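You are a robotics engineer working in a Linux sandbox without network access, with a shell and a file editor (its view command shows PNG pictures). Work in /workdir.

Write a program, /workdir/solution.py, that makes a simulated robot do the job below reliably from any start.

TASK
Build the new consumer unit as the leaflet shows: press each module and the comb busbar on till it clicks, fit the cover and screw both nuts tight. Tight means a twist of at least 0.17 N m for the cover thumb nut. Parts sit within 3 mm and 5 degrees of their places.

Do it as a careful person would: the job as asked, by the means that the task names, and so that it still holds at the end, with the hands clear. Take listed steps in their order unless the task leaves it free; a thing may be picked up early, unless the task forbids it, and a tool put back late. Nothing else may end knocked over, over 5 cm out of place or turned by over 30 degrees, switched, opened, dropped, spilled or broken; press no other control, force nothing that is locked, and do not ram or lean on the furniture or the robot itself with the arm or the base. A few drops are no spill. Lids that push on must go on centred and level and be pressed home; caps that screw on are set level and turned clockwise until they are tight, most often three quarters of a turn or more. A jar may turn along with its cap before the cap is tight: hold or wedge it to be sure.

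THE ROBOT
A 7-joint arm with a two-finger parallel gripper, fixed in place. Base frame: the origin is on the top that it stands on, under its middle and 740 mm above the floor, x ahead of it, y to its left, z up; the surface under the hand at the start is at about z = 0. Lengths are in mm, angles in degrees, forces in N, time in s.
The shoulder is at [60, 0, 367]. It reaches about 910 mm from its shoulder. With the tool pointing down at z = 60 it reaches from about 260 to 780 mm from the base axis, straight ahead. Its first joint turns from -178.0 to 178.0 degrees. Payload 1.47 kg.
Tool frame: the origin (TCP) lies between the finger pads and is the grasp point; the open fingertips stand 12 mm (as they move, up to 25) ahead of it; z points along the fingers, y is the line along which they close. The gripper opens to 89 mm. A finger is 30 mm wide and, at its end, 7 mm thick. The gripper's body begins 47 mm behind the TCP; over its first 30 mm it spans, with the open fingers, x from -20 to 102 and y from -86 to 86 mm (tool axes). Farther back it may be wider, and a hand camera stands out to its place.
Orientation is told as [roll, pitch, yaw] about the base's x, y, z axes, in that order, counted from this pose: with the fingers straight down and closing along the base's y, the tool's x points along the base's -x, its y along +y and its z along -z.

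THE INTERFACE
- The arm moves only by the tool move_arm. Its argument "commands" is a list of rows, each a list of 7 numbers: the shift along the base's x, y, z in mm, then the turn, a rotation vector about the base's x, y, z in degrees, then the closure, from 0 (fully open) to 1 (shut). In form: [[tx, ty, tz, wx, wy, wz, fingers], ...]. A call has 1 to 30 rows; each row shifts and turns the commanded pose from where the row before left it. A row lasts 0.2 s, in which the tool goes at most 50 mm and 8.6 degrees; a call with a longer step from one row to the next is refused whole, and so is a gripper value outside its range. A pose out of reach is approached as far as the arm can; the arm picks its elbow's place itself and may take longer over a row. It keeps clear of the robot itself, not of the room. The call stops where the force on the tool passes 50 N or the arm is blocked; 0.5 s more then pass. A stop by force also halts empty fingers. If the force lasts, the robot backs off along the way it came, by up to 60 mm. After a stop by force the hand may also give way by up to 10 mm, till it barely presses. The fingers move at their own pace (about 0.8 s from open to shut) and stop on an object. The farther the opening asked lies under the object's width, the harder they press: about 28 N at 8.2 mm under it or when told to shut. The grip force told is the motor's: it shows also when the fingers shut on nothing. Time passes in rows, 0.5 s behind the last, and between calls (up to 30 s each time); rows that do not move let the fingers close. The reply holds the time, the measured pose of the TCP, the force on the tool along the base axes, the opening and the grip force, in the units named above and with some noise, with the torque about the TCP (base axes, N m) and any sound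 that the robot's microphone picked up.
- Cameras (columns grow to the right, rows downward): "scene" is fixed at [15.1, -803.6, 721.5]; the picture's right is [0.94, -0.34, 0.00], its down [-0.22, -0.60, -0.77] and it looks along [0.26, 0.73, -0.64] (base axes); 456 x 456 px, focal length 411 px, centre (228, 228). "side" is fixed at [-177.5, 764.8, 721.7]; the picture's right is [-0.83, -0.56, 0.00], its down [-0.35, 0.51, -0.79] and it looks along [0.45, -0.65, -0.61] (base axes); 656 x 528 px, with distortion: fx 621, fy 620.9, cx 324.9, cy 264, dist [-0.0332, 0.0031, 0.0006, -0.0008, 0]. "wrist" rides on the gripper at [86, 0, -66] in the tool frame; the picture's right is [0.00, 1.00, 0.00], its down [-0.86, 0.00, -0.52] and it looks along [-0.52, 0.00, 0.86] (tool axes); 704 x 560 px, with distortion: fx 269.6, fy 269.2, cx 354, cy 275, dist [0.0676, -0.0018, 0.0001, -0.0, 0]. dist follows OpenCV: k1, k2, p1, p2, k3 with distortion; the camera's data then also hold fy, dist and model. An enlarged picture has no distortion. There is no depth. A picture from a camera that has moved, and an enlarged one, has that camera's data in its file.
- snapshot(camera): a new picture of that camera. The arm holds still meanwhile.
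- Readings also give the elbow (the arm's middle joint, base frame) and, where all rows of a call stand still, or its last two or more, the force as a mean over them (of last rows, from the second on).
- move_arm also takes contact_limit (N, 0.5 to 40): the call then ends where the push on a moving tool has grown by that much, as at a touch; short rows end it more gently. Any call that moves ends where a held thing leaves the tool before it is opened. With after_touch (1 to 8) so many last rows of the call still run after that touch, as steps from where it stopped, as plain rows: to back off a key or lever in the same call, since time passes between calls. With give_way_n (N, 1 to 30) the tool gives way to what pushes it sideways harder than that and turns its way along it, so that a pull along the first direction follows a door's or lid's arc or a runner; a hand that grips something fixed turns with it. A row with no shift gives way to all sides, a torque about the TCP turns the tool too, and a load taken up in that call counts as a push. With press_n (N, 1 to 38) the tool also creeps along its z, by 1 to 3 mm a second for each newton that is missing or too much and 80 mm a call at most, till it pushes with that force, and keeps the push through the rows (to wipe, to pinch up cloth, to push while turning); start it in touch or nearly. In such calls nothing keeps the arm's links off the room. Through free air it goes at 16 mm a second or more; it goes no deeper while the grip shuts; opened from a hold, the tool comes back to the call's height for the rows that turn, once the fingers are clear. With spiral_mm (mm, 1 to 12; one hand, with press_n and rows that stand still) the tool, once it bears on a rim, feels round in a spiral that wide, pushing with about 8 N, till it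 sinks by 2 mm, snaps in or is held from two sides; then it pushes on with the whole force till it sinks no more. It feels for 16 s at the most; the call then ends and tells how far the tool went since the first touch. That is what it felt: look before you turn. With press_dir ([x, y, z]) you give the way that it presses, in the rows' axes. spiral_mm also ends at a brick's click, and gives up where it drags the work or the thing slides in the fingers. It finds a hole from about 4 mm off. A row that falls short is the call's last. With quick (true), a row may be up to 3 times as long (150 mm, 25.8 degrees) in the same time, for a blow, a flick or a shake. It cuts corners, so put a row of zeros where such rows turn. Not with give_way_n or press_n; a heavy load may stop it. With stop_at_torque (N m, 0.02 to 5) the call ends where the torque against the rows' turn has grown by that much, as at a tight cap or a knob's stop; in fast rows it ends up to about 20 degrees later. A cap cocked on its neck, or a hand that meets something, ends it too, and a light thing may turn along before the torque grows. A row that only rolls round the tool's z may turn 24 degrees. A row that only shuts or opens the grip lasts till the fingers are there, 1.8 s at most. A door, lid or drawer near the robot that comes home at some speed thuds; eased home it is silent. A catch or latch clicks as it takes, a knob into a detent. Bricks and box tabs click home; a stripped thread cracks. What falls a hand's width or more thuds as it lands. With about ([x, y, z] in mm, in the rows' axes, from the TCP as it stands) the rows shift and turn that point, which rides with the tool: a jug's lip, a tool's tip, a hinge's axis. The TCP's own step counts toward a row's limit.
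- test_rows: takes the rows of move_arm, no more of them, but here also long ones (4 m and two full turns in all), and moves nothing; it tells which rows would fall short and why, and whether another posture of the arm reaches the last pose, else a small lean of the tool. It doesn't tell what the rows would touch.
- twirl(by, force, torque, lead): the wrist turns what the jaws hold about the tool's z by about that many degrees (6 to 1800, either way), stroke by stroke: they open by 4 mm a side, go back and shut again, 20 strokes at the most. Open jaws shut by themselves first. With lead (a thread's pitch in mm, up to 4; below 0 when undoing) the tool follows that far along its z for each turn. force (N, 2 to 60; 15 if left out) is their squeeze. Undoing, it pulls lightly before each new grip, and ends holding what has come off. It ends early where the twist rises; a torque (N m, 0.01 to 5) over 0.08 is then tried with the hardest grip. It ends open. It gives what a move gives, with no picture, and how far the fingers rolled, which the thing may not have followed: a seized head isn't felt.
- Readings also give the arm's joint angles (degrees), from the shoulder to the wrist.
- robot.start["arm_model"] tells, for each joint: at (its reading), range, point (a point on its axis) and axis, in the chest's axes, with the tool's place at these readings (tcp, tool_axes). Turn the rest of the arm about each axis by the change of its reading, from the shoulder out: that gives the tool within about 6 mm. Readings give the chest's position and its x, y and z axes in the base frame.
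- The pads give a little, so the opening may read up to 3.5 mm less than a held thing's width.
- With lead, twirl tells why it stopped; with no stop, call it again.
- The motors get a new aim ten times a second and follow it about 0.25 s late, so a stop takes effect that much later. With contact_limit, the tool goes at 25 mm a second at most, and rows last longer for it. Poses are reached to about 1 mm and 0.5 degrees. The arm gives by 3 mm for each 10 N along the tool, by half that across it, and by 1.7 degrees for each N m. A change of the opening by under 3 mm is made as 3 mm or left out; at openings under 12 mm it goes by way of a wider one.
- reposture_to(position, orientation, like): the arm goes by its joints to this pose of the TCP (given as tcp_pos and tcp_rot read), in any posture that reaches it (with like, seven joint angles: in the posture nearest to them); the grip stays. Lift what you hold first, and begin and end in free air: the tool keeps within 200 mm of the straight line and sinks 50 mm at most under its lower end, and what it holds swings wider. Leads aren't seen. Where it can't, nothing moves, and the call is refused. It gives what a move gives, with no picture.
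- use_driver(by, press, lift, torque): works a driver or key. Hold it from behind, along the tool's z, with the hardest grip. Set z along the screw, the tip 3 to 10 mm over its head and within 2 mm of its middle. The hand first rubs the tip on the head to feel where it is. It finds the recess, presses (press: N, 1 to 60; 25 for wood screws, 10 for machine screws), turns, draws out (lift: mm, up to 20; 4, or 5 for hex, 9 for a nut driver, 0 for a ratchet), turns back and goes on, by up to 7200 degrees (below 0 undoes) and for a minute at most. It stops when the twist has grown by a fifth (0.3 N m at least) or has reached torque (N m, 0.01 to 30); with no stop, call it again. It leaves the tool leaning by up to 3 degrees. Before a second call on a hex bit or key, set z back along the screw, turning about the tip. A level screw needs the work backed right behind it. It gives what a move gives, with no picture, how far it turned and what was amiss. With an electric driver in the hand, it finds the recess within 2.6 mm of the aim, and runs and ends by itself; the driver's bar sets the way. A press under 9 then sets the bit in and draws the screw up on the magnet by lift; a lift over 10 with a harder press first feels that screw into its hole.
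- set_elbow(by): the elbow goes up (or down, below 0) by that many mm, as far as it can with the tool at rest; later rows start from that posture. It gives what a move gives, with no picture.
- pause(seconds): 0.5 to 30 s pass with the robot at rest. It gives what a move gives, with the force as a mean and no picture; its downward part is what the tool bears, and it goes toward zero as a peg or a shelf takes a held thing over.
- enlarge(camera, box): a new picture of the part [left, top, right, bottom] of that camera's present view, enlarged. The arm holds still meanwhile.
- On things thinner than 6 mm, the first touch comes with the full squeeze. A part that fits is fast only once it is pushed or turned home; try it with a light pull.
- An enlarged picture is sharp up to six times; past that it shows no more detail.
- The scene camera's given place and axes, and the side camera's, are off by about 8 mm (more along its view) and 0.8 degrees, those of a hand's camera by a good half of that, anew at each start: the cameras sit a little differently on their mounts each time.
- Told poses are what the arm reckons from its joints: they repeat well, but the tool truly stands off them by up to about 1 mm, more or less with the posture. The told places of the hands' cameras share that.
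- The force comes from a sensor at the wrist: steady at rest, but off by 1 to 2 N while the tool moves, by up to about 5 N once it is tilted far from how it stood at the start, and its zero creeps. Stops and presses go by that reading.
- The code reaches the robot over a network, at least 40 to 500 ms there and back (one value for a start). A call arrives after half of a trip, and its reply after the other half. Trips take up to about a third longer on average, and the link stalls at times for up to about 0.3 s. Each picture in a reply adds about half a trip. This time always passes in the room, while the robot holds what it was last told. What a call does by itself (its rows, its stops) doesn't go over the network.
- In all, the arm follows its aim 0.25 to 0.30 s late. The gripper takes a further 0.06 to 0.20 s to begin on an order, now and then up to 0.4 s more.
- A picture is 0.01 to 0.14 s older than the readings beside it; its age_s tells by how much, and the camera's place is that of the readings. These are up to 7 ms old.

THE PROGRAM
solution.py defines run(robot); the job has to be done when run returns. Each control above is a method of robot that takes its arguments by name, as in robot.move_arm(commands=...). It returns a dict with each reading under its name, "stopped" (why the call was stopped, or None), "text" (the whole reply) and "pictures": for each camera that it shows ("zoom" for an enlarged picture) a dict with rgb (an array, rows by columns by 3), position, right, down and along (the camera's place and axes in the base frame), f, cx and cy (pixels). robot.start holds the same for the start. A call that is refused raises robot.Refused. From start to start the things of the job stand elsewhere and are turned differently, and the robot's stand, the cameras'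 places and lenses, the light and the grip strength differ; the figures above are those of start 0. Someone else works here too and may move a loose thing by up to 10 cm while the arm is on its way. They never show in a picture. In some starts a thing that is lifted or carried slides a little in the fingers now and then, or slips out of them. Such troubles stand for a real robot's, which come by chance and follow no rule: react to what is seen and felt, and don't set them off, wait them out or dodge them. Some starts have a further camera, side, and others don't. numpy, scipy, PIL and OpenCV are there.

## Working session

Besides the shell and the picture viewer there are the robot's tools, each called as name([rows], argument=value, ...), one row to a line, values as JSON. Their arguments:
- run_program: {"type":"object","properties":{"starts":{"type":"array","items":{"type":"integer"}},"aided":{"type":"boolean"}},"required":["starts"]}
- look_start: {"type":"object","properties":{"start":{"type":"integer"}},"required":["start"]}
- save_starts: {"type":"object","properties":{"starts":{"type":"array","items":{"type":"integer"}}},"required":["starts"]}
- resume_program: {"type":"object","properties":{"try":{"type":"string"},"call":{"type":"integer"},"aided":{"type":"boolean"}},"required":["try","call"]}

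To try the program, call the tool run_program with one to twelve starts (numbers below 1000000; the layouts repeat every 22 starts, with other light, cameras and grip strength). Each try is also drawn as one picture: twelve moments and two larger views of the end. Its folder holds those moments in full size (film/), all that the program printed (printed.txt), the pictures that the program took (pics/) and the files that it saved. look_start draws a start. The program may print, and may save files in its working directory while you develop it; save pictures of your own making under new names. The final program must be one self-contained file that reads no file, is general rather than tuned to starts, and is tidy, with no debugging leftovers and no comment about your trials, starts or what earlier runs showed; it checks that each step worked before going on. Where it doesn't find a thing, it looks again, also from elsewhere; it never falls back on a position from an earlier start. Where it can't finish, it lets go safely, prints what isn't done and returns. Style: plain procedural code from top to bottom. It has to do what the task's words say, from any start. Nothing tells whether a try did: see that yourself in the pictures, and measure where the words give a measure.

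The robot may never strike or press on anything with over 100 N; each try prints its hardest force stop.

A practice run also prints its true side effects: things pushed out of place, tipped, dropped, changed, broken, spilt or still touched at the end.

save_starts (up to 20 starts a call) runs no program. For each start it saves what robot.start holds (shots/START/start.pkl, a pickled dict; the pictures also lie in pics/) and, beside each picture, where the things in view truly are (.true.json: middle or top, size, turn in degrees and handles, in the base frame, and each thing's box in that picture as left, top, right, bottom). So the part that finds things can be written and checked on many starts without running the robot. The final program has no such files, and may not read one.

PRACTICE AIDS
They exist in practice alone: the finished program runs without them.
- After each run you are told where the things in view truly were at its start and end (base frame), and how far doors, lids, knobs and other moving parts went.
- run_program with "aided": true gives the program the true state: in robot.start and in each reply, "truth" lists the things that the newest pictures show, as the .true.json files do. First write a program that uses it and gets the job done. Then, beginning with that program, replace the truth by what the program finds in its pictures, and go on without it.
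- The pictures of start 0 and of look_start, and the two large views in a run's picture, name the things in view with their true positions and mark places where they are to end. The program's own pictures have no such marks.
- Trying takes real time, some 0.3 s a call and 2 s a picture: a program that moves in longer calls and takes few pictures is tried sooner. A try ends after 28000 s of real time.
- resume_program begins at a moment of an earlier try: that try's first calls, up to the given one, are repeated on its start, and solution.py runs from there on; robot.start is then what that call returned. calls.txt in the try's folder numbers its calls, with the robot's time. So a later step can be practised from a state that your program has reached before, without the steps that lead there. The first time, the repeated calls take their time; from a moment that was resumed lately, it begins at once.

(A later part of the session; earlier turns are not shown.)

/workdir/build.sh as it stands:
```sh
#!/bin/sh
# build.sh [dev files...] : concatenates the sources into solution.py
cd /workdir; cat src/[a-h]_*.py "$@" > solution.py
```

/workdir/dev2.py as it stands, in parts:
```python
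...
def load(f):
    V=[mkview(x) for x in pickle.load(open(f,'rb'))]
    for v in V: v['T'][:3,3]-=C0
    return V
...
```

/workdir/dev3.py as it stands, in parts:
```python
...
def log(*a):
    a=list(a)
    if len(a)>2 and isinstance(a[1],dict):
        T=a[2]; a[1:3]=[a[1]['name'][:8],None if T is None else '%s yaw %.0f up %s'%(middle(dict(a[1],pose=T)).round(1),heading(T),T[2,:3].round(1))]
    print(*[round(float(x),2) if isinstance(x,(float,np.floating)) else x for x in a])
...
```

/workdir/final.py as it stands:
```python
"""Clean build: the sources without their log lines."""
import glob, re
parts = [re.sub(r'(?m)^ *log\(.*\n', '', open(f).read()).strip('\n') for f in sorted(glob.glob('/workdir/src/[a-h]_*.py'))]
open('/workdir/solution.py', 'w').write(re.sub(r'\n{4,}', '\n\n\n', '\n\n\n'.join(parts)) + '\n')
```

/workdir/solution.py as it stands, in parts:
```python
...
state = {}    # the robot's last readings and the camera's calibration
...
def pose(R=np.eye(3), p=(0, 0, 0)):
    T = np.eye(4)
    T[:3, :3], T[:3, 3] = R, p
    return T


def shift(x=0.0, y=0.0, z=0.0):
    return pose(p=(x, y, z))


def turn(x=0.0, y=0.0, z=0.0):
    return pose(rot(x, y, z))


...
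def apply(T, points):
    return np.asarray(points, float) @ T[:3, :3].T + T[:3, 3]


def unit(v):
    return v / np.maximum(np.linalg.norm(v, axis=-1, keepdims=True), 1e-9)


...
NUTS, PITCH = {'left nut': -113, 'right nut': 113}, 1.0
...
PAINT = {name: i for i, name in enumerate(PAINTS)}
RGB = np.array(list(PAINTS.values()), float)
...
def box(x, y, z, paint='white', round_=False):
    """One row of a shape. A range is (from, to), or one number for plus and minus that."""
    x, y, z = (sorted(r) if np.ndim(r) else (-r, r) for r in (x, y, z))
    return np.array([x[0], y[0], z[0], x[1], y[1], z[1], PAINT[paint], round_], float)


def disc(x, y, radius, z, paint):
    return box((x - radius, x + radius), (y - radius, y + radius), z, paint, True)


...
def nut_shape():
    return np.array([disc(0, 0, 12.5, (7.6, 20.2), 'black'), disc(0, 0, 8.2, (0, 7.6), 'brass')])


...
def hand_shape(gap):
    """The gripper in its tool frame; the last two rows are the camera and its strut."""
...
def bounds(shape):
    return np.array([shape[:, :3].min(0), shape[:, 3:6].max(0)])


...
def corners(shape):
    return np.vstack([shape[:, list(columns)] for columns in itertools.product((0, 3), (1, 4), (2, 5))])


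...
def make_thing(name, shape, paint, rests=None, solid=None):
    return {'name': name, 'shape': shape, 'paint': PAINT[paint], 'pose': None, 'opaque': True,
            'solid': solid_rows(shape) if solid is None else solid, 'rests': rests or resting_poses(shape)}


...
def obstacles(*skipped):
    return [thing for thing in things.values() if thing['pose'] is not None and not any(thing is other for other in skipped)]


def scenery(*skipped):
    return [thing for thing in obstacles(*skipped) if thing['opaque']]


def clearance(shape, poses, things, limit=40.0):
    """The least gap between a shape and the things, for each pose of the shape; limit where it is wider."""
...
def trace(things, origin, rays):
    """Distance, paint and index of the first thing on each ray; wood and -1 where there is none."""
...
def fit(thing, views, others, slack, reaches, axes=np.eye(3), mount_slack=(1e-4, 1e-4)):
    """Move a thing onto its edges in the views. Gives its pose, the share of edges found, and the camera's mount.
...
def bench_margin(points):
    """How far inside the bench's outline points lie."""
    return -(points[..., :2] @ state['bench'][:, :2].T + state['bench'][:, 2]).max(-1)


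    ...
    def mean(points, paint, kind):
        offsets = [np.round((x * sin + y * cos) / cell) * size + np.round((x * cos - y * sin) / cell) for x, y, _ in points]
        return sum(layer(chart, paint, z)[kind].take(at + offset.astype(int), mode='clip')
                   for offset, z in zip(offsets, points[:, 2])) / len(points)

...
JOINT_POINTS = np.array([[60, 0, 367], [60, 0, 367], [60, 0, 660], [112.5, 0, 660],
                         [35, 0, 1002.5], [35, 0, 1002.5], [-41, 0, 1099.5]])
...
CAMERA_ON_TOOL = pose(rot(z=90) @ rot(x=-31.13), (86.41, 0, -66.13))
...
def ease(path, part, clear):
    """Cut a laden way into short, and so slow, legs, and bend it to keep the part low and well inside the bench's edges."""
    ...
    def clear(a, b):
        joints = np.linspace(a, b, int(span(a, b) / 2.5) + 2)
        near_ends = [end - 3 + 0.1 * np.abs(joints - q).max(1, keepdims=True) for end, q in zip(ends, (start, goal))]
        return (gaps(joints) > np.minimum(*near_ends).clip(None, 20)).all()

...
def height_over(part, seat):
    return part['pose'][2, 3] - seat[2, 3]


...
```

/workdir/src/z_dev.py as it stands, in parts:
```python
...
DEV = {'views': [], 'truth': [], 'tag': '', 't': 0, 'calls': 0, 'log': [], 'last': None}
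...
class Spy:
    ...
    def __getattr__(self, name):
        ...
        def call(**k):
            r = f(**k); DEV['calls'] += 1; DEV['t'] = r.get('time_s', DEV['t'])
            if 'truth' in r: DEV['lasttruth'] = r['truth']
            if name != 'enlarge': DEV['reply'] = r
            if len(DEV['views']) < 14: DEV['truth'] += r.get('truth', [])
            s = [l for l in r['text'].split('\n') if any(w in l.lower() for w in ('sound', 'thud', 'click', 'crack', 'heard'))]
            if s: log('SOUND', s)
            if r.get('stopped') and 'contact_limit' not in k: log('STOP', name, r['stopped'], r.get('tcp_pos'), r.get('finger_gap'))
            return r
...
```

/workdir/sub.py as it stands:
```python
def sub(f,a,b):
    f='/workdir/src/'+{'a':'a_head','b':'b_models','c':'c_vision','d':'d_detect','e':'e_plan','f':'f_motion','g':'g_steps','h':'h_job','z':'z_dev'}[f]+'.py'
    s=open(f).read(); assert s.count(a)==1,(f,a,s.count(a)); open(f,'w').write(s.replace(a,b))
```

```bash
cd /workdir && cp -r src old/src_031 && cat > e1.py <<'E'
from sub import sub
sub('b',"""PAINTS = {'wood': (128, 107, 85), 'pine': (165, 137, 102), 'groove': (70, 55, 40), 'white': (178, 177, 177), 'black': (50, 50, 52), 'slate': (76, 77, 83),
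          'grey': (124, 128, 134), 'brass': (175, 145, 75), 'copper': (125, 75, 55), 'handle': (85, 108, 133),
""","""PAINTS = {'wood': (128, 107, 85), 'pine': (165, 137, 102), 'groove': (70, 55, 40),
          'white': (178, 177, 177), 'black': (50, 50, 52), 'slate': (76, 77, 83), 'grey': (124, 128, 134),
          'brass': (175, 145, 75), 'copper': (125, 75, 55), 'handle': (85, 108, 133),
""")
sub('b',"""    block = np.array([box(60, y, (0, z), paint) for y, z, paint in (((-30.2, -2.2), 16, 'pine'), (2.2, 15.8, 'groove'), ((2.2, 19.8), 16, 'pine'))])
""","""    block = np.array([box(60, (-30.2, -2.2), (0, 16), 'pine'), box(60, 2.2, (0, 15.8), 'groove'),
                      box(60, (2.2, 19.8), (0, 16), 'pine')])
""")
sub('b',"""    for name in NUTS:
        parts.append(make_thing(name, nut_shape(), 'black', [shift(), shift(z=20.2) @ turn(x=180), shift(y=10, z=12.5) @ turn(x=90)]))
""","""    nut_rests = [shift(), shift(z=20.2) @ turn(x=180), shift(y=10, z=12.5) @ turn(x=90)]
    parts += [make_thing(name, nut_shape(), 'black', nut_rests) for name in NUTS]
""")
sub('c',"""    by_hue, wood = (np.minimum(p0, p1) <= PAINT['pine']) & (np.maximum(p0, p1) == PAINT['slate']), unit(RGB[PAINT['wood']] * state['white'])
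""","""    by_hue = (np.minimum(p0, p1) <= PAINT['pine']) & (np.maximum(p0, p1) == PAINT['slate'])
    wood = unit(RGB[PAINT['wood']] * state['white'])
""")
sub('d',"""        vivid = 0 if wooden else np.hypot(*wanted[:2])
        spread = (0.11, 0.04, 0.5 if paint == PAINT['wood'] else 0.25) if wooden else (0.075 + 0.25 * vivid, 0.035 + 0.14 * vivid, 0.33)
""","""        if wooden:
            spread = (0.11, 0.04, 0.5 if paint == PAINT['wood'] else 0.25)
        else:
            spread = (0.075, 0.035, 0.33) + np.hypot(*wanted[:2]) * np.array([0.25, 0.14, 0])
""")
sub('d','''"""A resting thing as seen from above: patches (paint, area, sample points), points on its rim and a ring of them around it."""''',
'''"""A resting thing from above: patches (paint, area, sample points), points on its rim, and a ring of points around it."""''')
sub('d',"""    ring = random.permutation(np.flatnonzero((away > 2.5) & (away < 5)))[:36]
""","""    ring = random.permutation(np.flatnonzero((away > 2.5) & (away < 5)))[:36]
    ring = np.c_[x.ravel()[ring], y.ravel()[ring], np.full(len(ring), max(points[:, 2].min(), 0))]
""")
sub('d',"rays[rim], np.c_[x.ravel()[ring], y.ravel()[ring], np.full(len(ring), max(points[:, 2].min(), 0))]","rays[rim], ring")
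sub('d','''"""The likeliest poses of a thing in one resting pose, with their scores. A fallen module may lie on white: its rim tells it."""''',
'''"""The likeliest poses of a thing in one resting pose, with scores. A toppled module may lie on white: its rim tells it."""''')
sub('d','''"""Fit a thing that rests about at T; a fallen one may lie higher, and lean. Gives how sure it is, from 0 to 1, and the pose."""''',
'''"""Fit a thing that rests about at T; a fallen one may lie higher, and lean. Gives how sure it is (0 to 1), and the pose."""''')
sub('e','''"""Joint angles that reach the tool poses, and what each posture costs; inf if it fails. The elbow leans aside as in the seeds."""''',
'''"""Joint angles for the tool poses, and what each posture costs; inf if it fails. The elbow leans aside as in the seeds."""''')
sub('e',"""    stops = [0]
    while stops[-1] < len(path) - 1:
        stops.append(next(k for k in range(len(path) - 1, stops[-1], -1) if k == stops[-1] + 1 or clear(path[stops[-1]], path[k])))
    path = [path[k] for k in stops]
    return (ease(path, part, clear) if part else path)[1:]
""","""    stops = [path[0]]
    while len(path) > 1:
        path = path[next(k for k in range(len(path) - 1, 0, -1) if k == 1 or clear(path[0], path[k])):]
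        stops.append(path[0])
    return (ease(stops, part, clear) if part else stops)[1:]
""")
sub('e',"""    found = []
    for index, (zone""","""    found, depths = [], (-4, -1.5, 1, 3, 5, 7.5, 12, 17)
    for index, (zone""")
sub('e',"range(0, 360, 15), (-4, -1.5, 1, 3, 5, 7.5, 12, 17), sideways)","range(0, 360, 15), depths, sideways)")
sub('e',"""turn(x=-28.7), 1, offsets), (box(7.8, (-15.6, 5.75), (8.3, 12.7)), turn(), 1, offsets),
              (box(7.8, (-15.6, -5.75), (8.3, 22.3)), turn(), 0, offsets), (box""","""turn(x=-28.7), 1, offsets),
              (box(7.8, (-15.6, 5.75), (8.3, 12.7)), turn(), 1, offsets),
              (box(7.8, (-15.6, -5.75), (8.3, 22.3)), turn(), 0, offsets),
              (box""")
sub('e',"""        tools = np.array([shift(*step) @ T for step in np.vstack([np.linspace(0, corner, 3), np.linspace(corner, hover, 14)[1:]])])
""","""        tools = np.array([shift(*step) @ T for step in [*np.linspace(0, corner, 3), *np.linspace(corner, hover, 14)[1:]]])
""")
sub('e',"""        laden = 'laden' not in ways and load.min() > min(1, load[0]) - 1.5 and clearance(hand_shape(width), tools, others, 3.0).min() > 1.2
""","""        laden = ('laden' not in ways and load.min() > min(1, load[0]) - 1.5
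                 and clearance(hand_shape(width), tools, others, 3.0).min() > 1.2)
""")
sub('e',"""    costs = 50 / room.clip(15, 90) + (15 - room).clip(0) / 10 + 130 / (bench_margin(points) - size).clip(20, 250) + np.abs(reach - 440) / 300
""","""    margin = bench_margin(points) - size
    costs = 50 / room.clip(15, 90) + (15 - room).clip(0) / 10 + 130 / margin.clip(20, 250) + np.abs(radius - 440) / 300
""")
sub('e',"reach, size = np.linalg.norm(points[:, :2]","radius, size = np.linalg.norm(points[:, :2]")
sub('e',"(reach > 290) & (reach < 600) & (bench_margin(points) > size + 40)","(radius > 290) & (radius < 600) & (margin > 40)")
sub('e',"""    gaps = clearance(part['solid'], [shift(*share * step) @ T for step in steps for share in np.linspace(0, 1, 6)], obstacles(part), 2.0)
""","""    paths = [shift(*share * step) @ T for step in steps for share in np.linspace(0, 1, 6)]
    gaps = clearance(part['solid'], paths, obstacles(part), 2.0)
""")
sub('e',"""np.array([part['width']]), 'seating': np.array([part['seating']]), 'cost': np.zeros(1)}""","""np.array([part['width']]),
            'seating': np.array([part['seating']]), 'cost': np.zeros(1)}""")
sub('e',"""    eyes, marks = (tools @ CAMERA_ON_TOOL)[:, :3, 3], apply(thing['pose'], corners(np.r_[bounds(thing['shape']).ravel()][None]))
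    marks = centre + 0.7 * (marks - centre)
    hidden = [np.mean(trace(scenery(thing), eye, unit(marks - eye))[0] < np.linalg.norm(marks - eye, axis=1) - 25) for eye in eyes]
""","""    eyes = (tools @ CAMERA_ON_TOOL)[:, :3, 3]
    marks = centre + 0.7 * (apply(thing['pose'], corners(bounds(thing['shape']).reshape(1, 6))) - centre)
    hidden = [np.mean(trace(scenery(thing), eye, unit(marks - eye))[0] < np.linalg.norm(marks - eye, axis=1) - 25)
              for eye in eyes]
""")
sub('e',"""        costs += 2 * np.exp(-(np.linalg.norm(rays - rays[k], axis=1) / 0.4) ** 2) + 0.7 * np.exp(""","""        costs += 2 * np.exp(-(np.linalg.norm(rays - rays[k], axis=1) / 0.4) ** 2)
        costs += 0.7 * np.exp(""")
sub('f',"""    return np.array([[picture['f'], 0, picture['cx'] - 0.5], [0, picture.get('fy', picture['f']), picture['cy'] - 0.5], [0, 0, 1]])
""","""    fx, fy = picture['f'], picture.get('fy', picture['f'])
    return np.array([[fx, 0, picture['cx'] - 0.5], [0, fy, picture['cy'] - 0.5], [0, 0, 1]])
""")
sub('f',"""    cameras = np.array([shift(x=JOINT_POINTS[0, 0]) @ turn(z=bearing) @ shift(radius, 0, 500) @ turn(x=180) for bearing in range(-120, 91, 30)])
""","""    cameras = np.array([shift(x=JOINT_POINTS[0, 0]) @ turn(z=bearing) @ shift(radius, 0, 500) @ turn(x=180)
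                        for bearing in range(-120, 91, 30)])
""")
sub('g',"""disc(0, 0, 110, (0, 70), 'slate'),
                          disc(-90""","""disc(0, 0, 110, (0, 70), 'slate'),
                             disc(-90""")
sub('h',"built['pose'], edges, _ = fit(built, [view], [part], (3, 3, 0.5, 0.05, 0.05, 0.5), (3, 2, 1.5, 1, 0.8))","built['pose'] = fit(built, [view], [part], (3, 3, 0.5, 0.05, 0.05, 0.5), (3, 2, 1.5, 1, 0.8))[0]")
sub('h',"log('sight', edges, ","log('sight', ")
sub('h',"if height_over(part, seat) > highest and height_over(part, seat) < 26:","if highest < height_over(part, seat) < 26:")
sub('h',"except (RuntimeError, LookupError, robot.Refused) as trouble:","except (RuntimeError, LookupError, ValueError, robot.Refused) as trouble:")
sub('h',"""    except (RuntimeError, robot.Refused) as trouble:
        print(f"Stopped""","""        print('The consumer unit is built.')
    except (RuntimeError, LookupError, ValueError, robot.Refused) as trouble:
        print(f"Stopped""")
E
python e1.py && python final.py && cat > lint.py <<'E'
import ast,re
src=open('solution.py').read(); tree=ast.parse(src)
for f in ast.walk(tree):
    if isinstance(f,ast.FunctionDef):
        st={n.id for n in ast.walk(f) if isinstance(n,ast.Name) and isinstance(n.ctx,ast.Store)}|{a.arg for a in f.args.args}
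        ld={n.id for n in ast.walk(f) if isinstance(n,ast.Name) and isinstance(n.ctx,ast.Load)}
        if st-ld-{'_'}: print(f.name,'unused',st-ld-{'_'})
        if len(re.findall(r'\b'+f.name+r'\b',src))<2 and f.name!='run': print('never called',f.name)
import builtins
top={n.name for n in tree.body if isinstance(n,ast.FunctionDef)}|{n.id for s in tree.body if isinstance(s,ast.Assign) for n in ast.walk(s) if isinstance(n,ast.Name)}|{'np','cv2','itertools','ConvexHull','Rotation'}|set(dir(builtins))
for f in tree.body:
    if isinstance(f,ast.FunctionDef):
        loc={n.id for n in ast.walk(f) if isinstance(n,ast.Name) and isinstance(n.ctx,ast.Store)}|{n.arg for n in ast.walk(f) if isinstance(n,ast.arg)}|{n.name for n in ast.walk(f) if isinstance(n,(ast.FunctionDef,ast.ExceptHandler))}
        bad={n.id for n in ast.walk(f) if isinstance(n,ast.Name)}-loc-top
        if bad: print(f.name,'undefined',bad)
print(max(map(len,src.split('\n'))), src.count('\n'))
E
python lint.py; grep -n "'put'\|log(" src/*.py | grep -v "^src/[yz]\|np.log" | wc -l; cat rt.py | head -20; cat hov.py
```

```text
130 1586
22
# rt.py RUN...: replan each laden travel and tell how high and how near the edge the part goes
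from dev3 import *
H=[];t0=time.time()
for d in sorted(sum([glob.glob(f'runs/{p}*/o.pkl') for p in sys.argv[1:]],[])):
    d=d.split('/')[1]; V,t=at(d); out=''
    for i in range(1,len(V)):
        if V[i]['held'] and not V[i-1]['held']:
            for n in things: things[n]['pose']=V[i]['poses'].get(n)
            part=things[V[i]['held']]; part['in_hand']=inv(V[i]['tool'])@part['pose']
            t1=time.time()
            try: P=[V[i-1]['joints'],*route(V[i-1]['joints'],V[i]['joints'],V[i]['gap'],part)]
            except RuntimeError: out+=' NOWAY'; continue
            q=np.vstack([np.linspace(a,b,20) for a,b in zip(P,P[1:])]); T=arm(q)[0]@part['in_hand']
            z=lowest(part['solid'],T); m=bench_margin(T[:,:3,3]); ln=np.linalg.norm(np.diff(T[:,:3,3],axis=0),axis=1).sum()
            H.append((z.max(),min(m[0],m[-1])-m.min(),m.min(),ln,ln/np.linalg.norm(T[0,:3,3]-T[-1,:3,3]),len(P)-1,time.time()-t1))
    if out: print(d,out)
H=np.array(H); print(len(H),'zmax, margin lost, margin, length, detour, legs, s'); print(np.percentile(H,[5,25,50,75,90,97,100],axis=0).round(1))
# hov.py pattern...: redo each hover check with the present code
from dev3 import *
import re
for d in sorted(sum([glob.glob(f'runs/{p}*/o.pkl') for p in sys.argv[1:]],[])):
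    d=d.split('/')[1]; V,t=at(d); state['height_slack']=.1; out=''
    for l in open(f'runs/{d}/log.txt'):
        m=re.match(r'\[\d+ v(\d+) \d+s\] hover .*\] ([\d.]+) \[',l)
        if not m: continue
        v=V[int(m[1])]; part=things[v['tag']]
        if v['tag'] not in TOGGLES: continue
        for n in things: things[n]['pose']=v['poses'].get(n)
        s=judge(part,part['pose'],[v],scenery(part),4)[0]; v.pop('image'); v['likeness'].clear()
        if s<float(m[2])-.04 or s<.45: out+=' v%s %s %s>%.2f'%(m[1],v['tag'][:4],m[2],s)
    print(d[4:],out,flush=True)
```

```bash
cd /workdir && (timeout 250 python rt.py 029_start177 029_start193 > st1.txt 2>&1 &) ; timeout 250 python hov.py 029_start177 029_start182 029_start187; timeout 200 python stock.py 029_start194 2>&1 | tail -3; cat st1.txt; python final.py; cp solution.py old/final_032.py
```

```text
start177 
start182 
start187 
start194 [0.74] z0.5 y-135.06  co70 is59 ea69 pu57 bl62 or59 ye54 gr58 bl64 bl71 bu74 le64 ri56 124s
31 zmax, margin lost, margin, length, detour, legs, s
[[119.5   0.  168.6 100.    1.    1.5   0.1]
 [120.2   0.  210.4 245.    1.    2.5   0.3]
 [121.7   0.  275.3 337.6   1.    4.    0.5]
 [128.    0.  330.5 474.7   1.5   6.    1.1]
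 [137.2  66.7 350.5 579.    1.8   7.    1.3]
 [138.4  77.8 353.4 647.5   4.3   8.    1.5]
 [138.7  86.2 354.5 682.   19.5   8.    1.7]]
```

run_program(starts=[200,201,202,203,205,206,207,208])

```text
start 200: the program ran to its end; ended at 1323 s after 651 calls; force stops 0; side effects: none; picture: runs/032_start200/film.png
truly, at the start (base frame, mm): consumer unit cover middle [498.0, 343.0, 41.0], turned 69.0 degrees; red isolator switch middle [229.0, 291.0, 46.0], turned -101.0 degrees; earth leakage breaker middle [131.0, -510.0, 18.0], turned 55.0 degrees; purple toggle breaker middle [262.0, -261.0, 46.0], turned -87.0 degrees; blue toggle breaker middle [210.0, 194.0, 46.0], turned -101.0 degrees; orange toggle breaker middle [270.0, -413.0, 46.0], turned -87.0 degrees; yellow toggle breaker middle [240.0, 344.0, 46.0], turned -101.0 degrees; green toggle breaker middle [264.0, -305.0, 46.0], turned -87.0 degrees; grey blanking module middle [335.0, 374.0, 9.0], turned 2.0 degrees; comb busbar middle [415.0, -334.0, 8.0], turned -115.0 degrees; cover thumb nut middle [397.0, -437.0, 11.0], turned -170.0 degrees; cover thumb nut middle [150.0, -267.0, 11.0], turned -14.0 degrees; consumer unit leaflet middle [580.0, -86.0, 133.0], turned -90.0 degrees; grooved block middle [370.0, -300.0, 8.0], turned -90.0 degrees
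truly, at the end (base frame, mm): consumer unit cover middle [310.0, -50.0, 67.0], turned -90.0 degrees; red isolator switch middle [310.0, 22.0, 67.0], turned -90.0 degrees; earth leakage breaker middle [310.0, -14.0, 67.0], turned -90.0 degrees; purple toggle breaker middle [310.0, -41.0, 67.0], turned -90.0 degrees; blue toggle breaker middle [310.0, -59.0, 67.0], turned -90.0 degrees; orange toggle breaker middle [310.0, -77.0, 67.0], turned -90.0 degrees; yellow toggle breaker middle [310.0, -95.0, 67.0], turned -90.0 degrees; green toggle breaker middle [310.0, -113.0, 67.0], turned -90.0 degrees; grey blanking module middle [310.0, -131.0, 62.0], turned -90.0 degrees; comb busbar middle [270.0, -68.0, 79.0], turned -90.0 degrees; cover thumb nut middle [310.0, 63.0, 104.0], turned -137.0 degrees; cover thumb nut middle [310.0, -163.0, 104.0], turned -29.0 degrees; grooved block middle [370.0, -300.0, 8.0], turned -90.0 degrees; slotted stand middle [266.0, -337.0, 11.0], turned -87.0 degrees; consumer unit leaflet middle [580.0, -86.0, 133.0], turned -90.0 degrees
The consumer unit is built.

start 201: the program ran to its end; ended at 1411 s after 617 calls; force stops 0; side effects: none; picture: runs/032_start201/film.png
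truly, at the start (base frame, mm): consumer unit cover middle [517.0, 390.0, 41.0], turned 16.0 degrees; red isolator switch middle [233.0, 584.0, 18.0], turned -84.0 degrees; earth leakage breaker middle [269.0, -208.0, 46.0], turned -88.0 degrees; purple toggle breaker middle [266.0, -109.0, 46.0], turned -88.0 degrees; blue toggle breaker middle [220.0, 299.0, 46.0], turned -85.0 degrees; orange toggle breaker middle [271.0, -262.0, 46.0], turned -88.0 degrees; yellow toggle breaker middle [207.0, 451.0, 46.0], turned -85.0 degrees; green toggle breaker middle [267.0, -154.0, 46.0], turned -88.0 degrees; grey blanking module middle [217.0, 344.0, 41.0], turned -85.0 degrees; comb busbar middle [409.0, -110.0, 8.0], turned -91.0 degrees; cover thumb nut middle [441.0, -263.0, 11.0], turned 7.0 degrees; cover thumb nut middle [423.0, -320.0, 11.0], turned 42.0 degrees; slotted stand middle [214.0, 375.0, 11.0], turned -85.0 degrees
truly, at the end (base frame, mm): consumer unit cover middle [310.0, 100.0, 67.0], turned -90.0 degrees; red isolator switch middle [310.0, 172.0, 67.0], turned -90.0 degrees; earth leakage breaker middle [310.0, 136.0, 67.0], turned -90.0 degrees; purple toggle breaker middle [310.0, 109.0, 67.0], turned -90.0 degrees; blue toggle breaker middle [310.0, 91.0, 67.0], turned -90.0 degrees; orange toggle breaker middle [310.0, 73.0, 67.0], turned -90.0 degrees; yellow toggle breaker middle [310.0, 55.0, 67.0], turned -90.0 degrees; green toggle breaker middle [310.0, 37.0, 67.0], turned -90.0 degrees; grey blanking module middle [310.0, 19.0, 62.0], turned -90.0 degrees; comb busbar middle [270.0, 82.0, 79.0], turned -90.0 degrees; cover thumb nut middle [310.0, -13.0, 104.0], turned -39.0 degrees; cover thumb nut middle [310.0, 213.0, 104.0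], turned 96.0 degrees; grooved block middle [369.0, -150.0, 8.0], turned -89.0 degrees; consumer unit leaflet middle [547.0, -12.0, 133.0], turned -88.0 degrees; slotted stand middle [269.0, -186.0, 11.0], turned -88.0 degrees
cover: the fingers didn't close on it as they should
The consumer unit is built.

start 202: the program ran to its end; ended at 1294 s after 565 calls; force stops 0; side effects: none; picture: runs/032_start202/film.png
truly, at the start (base frame, mm): consumer unit cover middle [369.0, 310.0, 41.0], turned -90.0 degrees; red isolator switch middle [197.0, 276.0, 46.0], turned -76.0 degrees; earth leakage breaker middle [478.0, -431.0, 18.0], turned 63.0 degrees; purple toggle breaker middle [230.0, -257.0, 46.0], turned -123.0 degrees; blue toggle breaker middle [221.0, 180.0, 46.0], turned -76.0 degrees; orange toggle breaker middle [147.0, -386.0, 46.0], turned -123.0 degrees; yellow toggle breaker middle [184.0, 328.0, 46.0], turned -76.0 degrees; green toggle breaker middle [206.0, -295.0, 46.0], turned -123.0 degrees; grey blanking module middle [210.0, 223.0, 41.0], turned -76.0 degrees; comb busbar middle [447.0, -282.0, 8.0], turned -67.0 degrees; cover thumb nut middle [399.0, -485.0, 11.0], turned -73.0 degrees; cover thumb nut middle [193.0, -485.0, 11.0], turned 0.0 degrees; consumer unit leaflet middle [622.0, -54.0, 133.0], turned -88.0 degrees; grooved block middle [370.0, -300.0, 8.0], turned -90.0 degrees; slotted stand middle [189.0, -321.0, 11.0], turned -123.0 degrees
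truly, at the end (base frame, mm): consumer unit cover middle [310.0, -50.0, 67.0], turned -90.0 degrees; red isolator switch middle [310.0, 22.0, 67.0], turned -90.0 degrees; earth leakage breaker middle [310.0, -14.0, 67.0], turned -90.0 degrees; purple toggle breaker middle [310.0, -41.0, 67.0], turned -90.0 degrees; blue toggle breaker middle [310.0, -59.0, 67.0], turned -90.0 degrees; orange toggle breaker middle [310.0, -77.0, 67.0], turned -90.0 degrees; yellow toggle breaker middle [310.0, -95.0, 67.0], turned -90.0 degrees; green toggle breaker middle [310.0, -113.0, 67.0], turned -90.0 degrees; grey blanking module middle [310.0, -131.0, 62.0], turned -90.0 degrees; comb busbar middle [270.0, -68.0, 79.0], turned -90.0 degrees; cover thumb nut middle [310.0, 63.0, 104.0], turned -50.0 degrees; cover thumb nut middle [310.0, -163.0, 104.0], turned -12.0 degrees; grooved block middle [370.0, -300.0, 8.0], turned -90.0 degrees; slotted stand middle [189.0, -321.0, 11.0], turned -123.0 degrees; consumer unit leaflet middle [622.0, -54.0, 133.0], turned -88.0 degrees
isolator: it has moved in the fingers
purple breaker: it slipped out of the fingers
The consumer unit is built.

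start 203: the program ran to its end; ended at 1377 s after 740 calls; force stops 0; side effects: none; picture: runs/032_start203/film.png
truly, at the start (base frame, mm): consumer unit cover middle [505.0, -140.0, 41.0], turned 137.0 degrees; red isolator switch middle [542.0, 101.0, 18.0], turned -51.0 degrees; earth leakage breaker middle [2.0, -570.0, 18.0], turned 31.0 degrees; purple toggle breaker middle [29.0, -324.0, 46.0], turned -135.0 degrees; blue toggle breaker middle [242.0, 6.0, 46.0], turned -111.0 degrees; orange toggle breaker middle [-79.0, -432.0, 46.0], turned -135.0 degrees; yellow toggle breaker middle [296.0, 149.0, 46.0], turned -111.0 degrees; green toggle breaker middle [-2.0, -356.0, 46.0], turned -135.0 degrees; grey blanking module middle [358.0, -280.0, 9.0], turned 134.0 degrees; comb busbar middle [225.0, -432.0, 8.0], turned 48.0 degrees; cover thumb nut middle [-141.0, -472.0, 11.0], turned 135.0 degrees; cover thumb nut middle [-116.0, -298.0, 11.0], turned -173.0 degrees; consumer unit leaflet middle [363.0, -496.0, 133.0], turned -130.0 degrees
truly, at the end (base frame, mm): consumer unit cover middle [220.0, -220.0, 67.0], turned -135.0 degrees; red isolator switch middle [270.0, -168.0, 67.0], turned -135.0 degrees; earth leakage breaker middle [245.0, -194.0, 67.0], turned -135.0 degrees; purple toggle breaker middle [226.0, -213.0, 67.0], turned -135.0 degrees; blue toggle breaker middle [213.0, -226.0, 67.0], turned -135.0 degrees; orange toggle breaker middle [200.0, -238.0, 67.0], turned -135.0 degrees; yellow toggle breaker middle [187.0, -251.0, 67.0], turned -135.0 degrees; green toggle breaker middle [175.0, -264.0, 67.0], turned -135.0 degrees; grey blanking module middle [162.0, -276.0, 62.0], turned -135.0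 degrees; comb busbar middle [178.0, -204.0, 79.0], turned -135.0 degrees; cover thumb nut middle [139.0, -299.0, 104.0], turned 144.0 degrees; cover thumb nut middle [299.0, -139.0, 104.0], turned -119.0 degrees; grooved block middle [85.0, -438.0, 8.0], turned -135.0 degrees; slotted stand middle [-24.0, -378.0, 11.0], turned -135.0 degrees; consumer unit leaflet middle [363.0, -496.0, 133.0], turned -130.0 degrees
purple breaker: it slipped out of the fingers
blue breaker: the arm stopped on its way (stopped in row 1: the arm was blocked (arm near the robot's body); the commanded pose is now the measured one)
blanking module: it has moved in the fingers
The consumer unit is built.

start 205: the program ran to its end; ended at 2052 s after 889 calls; force stops 0; side effects: none; picture: runs/032_start205/film.png
truly, at the start (base frame, mm): consumer unit cover middle [496.0, 180.0, 41.0], turned -77.0 degrees; red isolator switch middle [184.0, 301.0, 18.0], turned 62.0 degrees; earth leakage breaker middle [32.0, -396.0, 18.0], turned -116.0 degrees; purple toggle breaker middle [116.0, -314.0, 46.0], turned -80.0 degrees; blue toggle breaker middle [250.0, 58.0, 46.0], turned -90.0 degrees; orange toggle breaker middle [143.0, -465.0, 46.0], turned -80.0 degrees; yellow toggle breaker middle [250.0, 211.0, 46.0], turned -90.0 degrees; green toggle breaker middle [124.0, -359.0, 46.0], turned -80.0 degrees; grey blanking module middle [250.0, 103.0, 41.0], turned -90.0 degrees; comb busbar middle [261.0, -372.0, 8.0], turned 126.0 degrees; cover thumb nut middle [159.0, -558.0, 11.0], turned 117.0 degrees; cover thumb nut middle [281.0, -612.0, 11.0], turned 86.0 degrees; consumer unit leaflet middle [570.0, -315.0, 133.0], turned -87.0 degrees; grooved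 block middle [370.0, -400.0, 8.0], turned -90.0 degrees
truly, at the end (base frame, mm): consumer unit cover middle [496.0, 180.0, 41.0], turned -77.0 degrees; red isolator switch middle [310.0, -78.0, 67.0], turned -90.0 degrees; earth leakage breaker middle [310.0, -114.0, 67.0], turned -90.0 degrees; purple toggle breaker middle [310.0, -141.0, 67.0], turned -90.0 degrees; blue toggle breaker middle [310.0, -159.0, 67.0], turned -90.0 degrees; orange toggle breaker middle [310.0, -177.0, 67.0], turned -90.0 degrees; yellow toggle breaker middle [310.0, -195.0, 67.0], turned -90.0 degrees; green toggle breaker middle [310.0, -213.0, 67.0], turned -90.0 degrees; grey blanking module middle [250.0, 104.0, 41.0], turned -90.0 degrees; comb busbar middle [261.0, -372.0, 8.0], turned 126.0 degrees; cover thumb nut middle [159.0, -558.0, 11.0], turned 117.0 degrees; cover thumb nut middle [281.0, -612.0, 11.0], turned 86.0 degrees
earth leakage breaker: the fingers didn't get down to it
blue breaker: the arm stopped on its way (stopped in row 1: the arm was blocked (arm near the robot's body); the commanded pose is now the measured one)
blanking module: it isn't where it was
blanking module: it isn't where it was
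blanking module: the fingers didn't close on it as they should
blanking module: the fingers didn't get down to it
blanking module: it isn't where it was
blanking module: it isn't where it was
blanking module: it isn't where it was
blanking module: it isn't where it was
blanking module: it isn't where it was
blanking module: the fingers didn't close on it as they should
blanking module: the fingers didn't close on it as they should
blanking module: it isn't where it was
blanking module: it isn't where it was
blanking module: the fingers didn't close on it as they should
Stopped, since the blanking module can't be fitted. Not fitted: blanking module, busbar, cover, left nut, right nut.

start 206: the program ran to its end; ended at 1181 s after 568 calls; force stops 0; side effects: none; picture: runs/032_start206/film.png
truly, at the start (base frame, mm): consumer unit cover middle [592.0, -108.0, 41.0], turned -135.0 degrees; red isolator switch middle [385.0, 87.0, 46.0], turned -162.0 degrees; earth leakage breaker middle [-31.0, -598.0, 18.0], turned -111.0 degrees; purple toggle breaker middle [52.0, -330.0, 46.0], turned -133.0 degrees; blue toggle breaker middle [291.0, 58.0, 46.0], turned -162.0 degrees; orange toggle breaker middle [-53.0, -442.0, 46.0], turned -133.0 degrees; yellow toggle breaker middle [437.0, 104.0, 46.0], turned -162.0 degrees; green toggle breaker middle [21.0, -363.0, 46.0], turned -133.0 degrees; grey blanking module middle [334.0, 71.0, 41.0], turned -162.0 degrees; comb busbar middle [92.0, -471.0, 19.0], turned -128.0 degrees; cover thumb nut middle [290.0, -333.0, 11.0], turned -54.0 degrees; cover thumb nut middle [-100.0, -281.0, 11.0], turned 156.0 degrees; consumer unit leaflet middle [326.0, -503.0, 133.0], turned -141.0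 degrees; grooved block middle [92.0, -471.0, 8.0], turned -128.0 degrees; slotted stand middle [0.0, -386.0, 11.0], turned -133.0 degrees
truly, at the end (base frame, mm): consumer unit cover middle [219.0, -220.0, 67.0], turned -135.0 degrees; red isolator switch middle [270.0, -168.0, 67.0], turned -135.0 degrees; earth leakage breaker middle [245.0, -194.0, 67.0], turned -135.0 degrees; purple toggle breaker middle [226.0, -213.0, 67.0], turned -135.0 degrees; blue toggle breaker middle [213.0, -226.0, 67.0], turned -135.0 degrees; orange toggle breaker middle [200.0, -238.0, 67.0], turned -135.0 degrees; yellow toggle breaker middle [187.0, -251.0, 67.0], turned -135.0 degrees; green toggle breaker middle [175.0, -264.0, 67.0], turned -135.0 degrees; grey blanking module middle [162.0, -277.0, 62.0], turned -135.0 degrees; comb busbar middle [178.0, -204.0, 79.0], turned -135.0 degrees; cover thumb nut middle [139.0, -299.0, 104.0], turned 171.0 degrees; cover thumb nut middle [299.0, -139.0, 104.0], turned 179.0 degrees; slotted stand middle [0.0, -386.0, 11.0], turned -133.0 degrees; grooved block middle [92.0, -471.0, 8.0], turned -128.0 degrees; consumer unit leaflet middle [326.0, -503.0, 133.0], turned -141.0 degrees
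earth leakage breaker: the fingers didn't close on it as they should
The consumer unit is built.

start 207: the program ran to its end; ended at 1212 s after 592 calls; force stops 0; side effects: none; picture: runs/032_start207/film.png
truly, at the start (base frame, mm): consumer unit cover middle [429.0, 325.0, 41.0], turned -120.0 degrees; red isolator switch middle [160.0, 453.0, 18.0], turned 133.0 degrees; earth leakage breaker middle [219.0, -315.0, 46.0], turned -66.0 degrees; purple toggle breaker middle [180.0, -225.0, 46.0], turned -66.0 degrees; blue toggle breaker middle [231.0, 205.0, 46.0], turned -89.0 degrees; orange toggle breaker middle [241.0, -365.0, 46.0], turned -66.0 degrees; yellow toggle breaker middle [229.0, 358.0, 46.0], turned -89.0 degrees; green toggle breaker middle [198.0, -266.0, 46.0], turned -66.0 degrees; grey blanking module middle [230.0, 250.0, 41.0], turned -89.0 degrees; comb busbar middle [541.0, -363.0, 8.0], turned -13.0 degrees; cover thumb nut middle [462.0, -177.0, 11.0], turned 135.0 degrees; cover thumb nut middle [418.0, -396.0, 11.0], turned -166.0 degrees; consumer unit leaflet middle [629.0, -76.0, 133.0], turned -86.0 degrees; grooved block middle [370.0, -250.0, 8.0], turned -90.0 degrees; slotted stand middle [210.0, -295.0, 11.0], turned -66.0 degrees
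truly, at the end (base frame, mm): consumer unit cover middle [310.0, 0.0, 67.0], turned -90.0 degrees; red isolator switch middle [310.0, 72.0, 67.0], turned -90.0 degrees; earth leakage breaker middle [310.0, 36.0, 67.0], turned -90.0 degrees; purple toggle breaker middle [310.0, 9.0, 67.0], turned -90.0 degrees; blue toggle breaker middle [310.0, -9.0, 67.0], turned -90.0 degrees; orange toggle breaker middle [310.0, -27.0, 67.0], turned -90.0 degrees; yellow toggle breaker middle [310.0, -45.0, 67.0], turned -90.0 degrees; green toggle breaker middle [310.0, -63.0, 67.0], turned -90.0 degrees; grey blanking module middle [310.0, -81.0, 62.0], turned -90.0 degrees; comb busbar middle [270.0, -18.0, 79.0], turned -89.0 degrees; cover thumb nut middle [310.0, -113.0, 104.0], turned 119.0 degrees; cover thumb nut middle [310.0, 113.0, 104.0], turned 92.0 degrees; grooved block middle [370.0, -250.0, 8.0], turned -90.0 degrees; consumer unit leaflet middle [629.0, -76.0, 133.0], turned -86.0 degrees; slotted stand middle [210.0, -295.0, 11.0], turned -66.0 degrees; slotted stand middle [230.0, 281.0, 11.0], turned -89.0 degrees
blue breaker: it has moved in the fingers
blanking module: it has moved in the fingers
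cover: it has moved in the fingers
left nut: the fingers didn't close on it as they should
The consumer unit is built.

start 208: the program ran to its end; ended at 1129 s after 553 calls; force stops 0; side effects: none; picture: runs/032_start208/film.png
truly, at the start (base frame, mm): consumer unit cover middle [596.0, 38.0, 41.0], turned 103.0 degrees; red isolator switch middle [339.0, 182.0, 46.0], turned -110.0 degrees; earth leakage breaker middle [-113.0, -227.0, 18.0], turned 28.0 degrees; purple toggle breaker middle [110.0, -256.0, 46.0], turned -137.0 degrees; blue toggle breaker middle [305.0, 88.0, 46.0], turned -110.0 degrees; orange toggle breaker middle [-1.0, -361.0, 46.0], turned -137.0 degrees; yellow toggle breaker middle [357.0, 232.0, 46.0], turned -110.0 degrees; green toggle breaker middle [78.0, -287.0, 46.0], turned -137.0 degrees; grey blanking module middle [320.0, 131.0, 41.0], turned -110.0 degrees; comb busbar middle [245.0, -386.0, 8.0], turned -133.0 degrees; cover thumb nut middle [-8.0, -175.0, 11.0], turned -40.0 degrees; cover thumb nut middle [-66.0, -418.0, 11.0], turned -127.0 degrees; consumer unit leaflet middle [485.0, -367.0, 133.0], turned -140.0 degrees; grooved block middle [155.0, -368.0, 8.0], turned -135.0 degrees
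truly, at the end (base frame, mm): consumer unit cover middle [596.0, 38.0, 41.0], turned 103.0 degrees; red isolator switch middle [341.0, -98.0, 67.0], turned -135.0 degrees; earth leakage breaker middle [315.0, -123.0, 67.0], turned -135.0 degrees; purple toggle breaker middle [296.0, -142.0, 67.0], turned -135.0 degrees; blue toggle breaker middle [284.0, -155.0, 67.0], turned -135.0 degrees; orange toggle breaker middle [271.0, -168.0, 67.0], turned -135.0 degrees; yellow toggle breaker middle [258.0, -180.0, 67.0], turned -135.0 degrees; green toggle breaker middle [245.0, -193.0, 67.0], turned -135.0 degrees; grey blanking module middle [233.0, -206.0, 62.0], turned -135.0 degrees; comb busbar middle [-211.0, -370.0, 8.0], turned -90.0 degrees; cover thumb nut middle [-8.0, -175.0, 11.0], turned -40.0 degrees; cover thumb nut middle [-66.0, -418.0, 11.0], turned -127.0 degrees; slotted stand middle [55.0, -308.0, 11.0], turned -137.0 degrees; grooved block middle [154.0, -369.0, 8.0], turned -136.0 degrees
earth leakage breaker: the fingers didn't close on it as they should
earth leakage breaker: it has moved in the fingers
earth leakage breaker: it has moved in the fingers
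orange breaker: it has moved in the fingers
busbar: it slipped out of the fingers
busbar: it has moved in the fingers
busbar: there is no way to move it
busbar: there is no way to move it
busbar: there is no way to move it
Stopped, since the busbar can't be fitted. Not fitted: busbar, cover, left nut, right nut.
```

```bash
cd /workdir; ls runs/032_start205 runs/032_start205/pics | head -30; ls runs/032_start205/pics | wc -l; cat runs/032_start205/pics/$(ls runs/032_start205/pics | grep json | sed -n 100p); grep -n enlarge runs/032_start205/calls.txt | wc -l; du -sh runs; df -h . | tail -1
```

```text
runs/032_start205:
calls.txt
film
film.png
pics
printed.txt
solution.py

runs/032_start205/pics:
000_scene.json
000_scene.png
000_side.json
000_side.png
000_wrist.json
000_wrist.png
006_zoom.json
006_zoom.png
008_zoom.json
008_zoom.png
010_zoom.json
010_zoom.png
013_zoom.json
013_zoom.png
015_zoom.json
015_zoom.png
018_zoom.json
018_zoom.png
020_zoom.json
020_zoom.png
022_zoom.json
426
{"position": [24.9, -870.5, 323.3], "right": [-1.0, -0.0009, 0.0013], "down": [-0.0011, 0.9883, -0.1523], "along": [-0.0011, -0.1523, -0.9883], "f": 1217.7, "cx": 438.5, "cy": 62.7, "age_s": 0.089}210
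7.6G	runs
/dev/vda        252G  9.6G   72G  12% /
```

View /workdir/runs/032_start208/film.png

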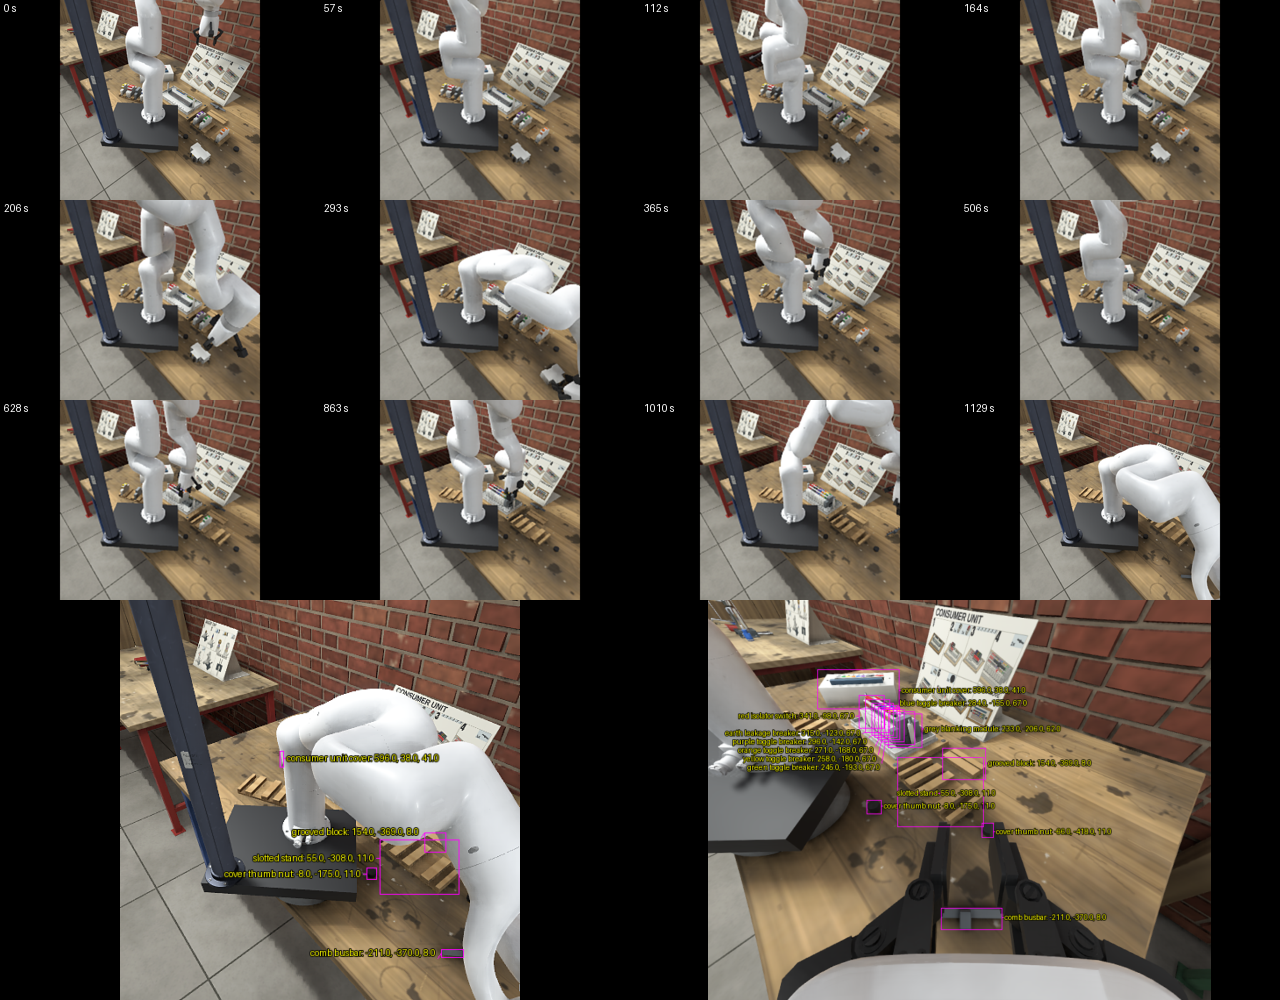

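```bash
cd /workdir && python - <<'E'
s=open('src/z_dev.py').read()
s=s.replace("            r = f(**k); DEV['calls'] += 1;","""            try: r = f(**k)
            except self.r.Refused as e:
                log('REFUSED', name, np.array(k.get('like', [])).round(), 'from', state['joints'].round(), str(e)[:30]); raise
            if name == 'reposture_to' and np.abs(np.array(r['joint angles']) - k['like']).max() > 8: log('drift', np.array(k['like']).round(), np.array(r['joint angles']).round())
            DEV['calls'] += 1;""")
s=s.replace("r.get('tcp_pos'), r.get('finger_gap'))","r.get('tcp_pos'), r.get('finger_gap'), np.array(r['joint angles']).round())")
open('src/z_dev.py','w').write(s)
E
./build.sh src/z_dev.py; python -c "import ast;ast.parse(open('solution.py').read())"
```

```text
(no output)
```

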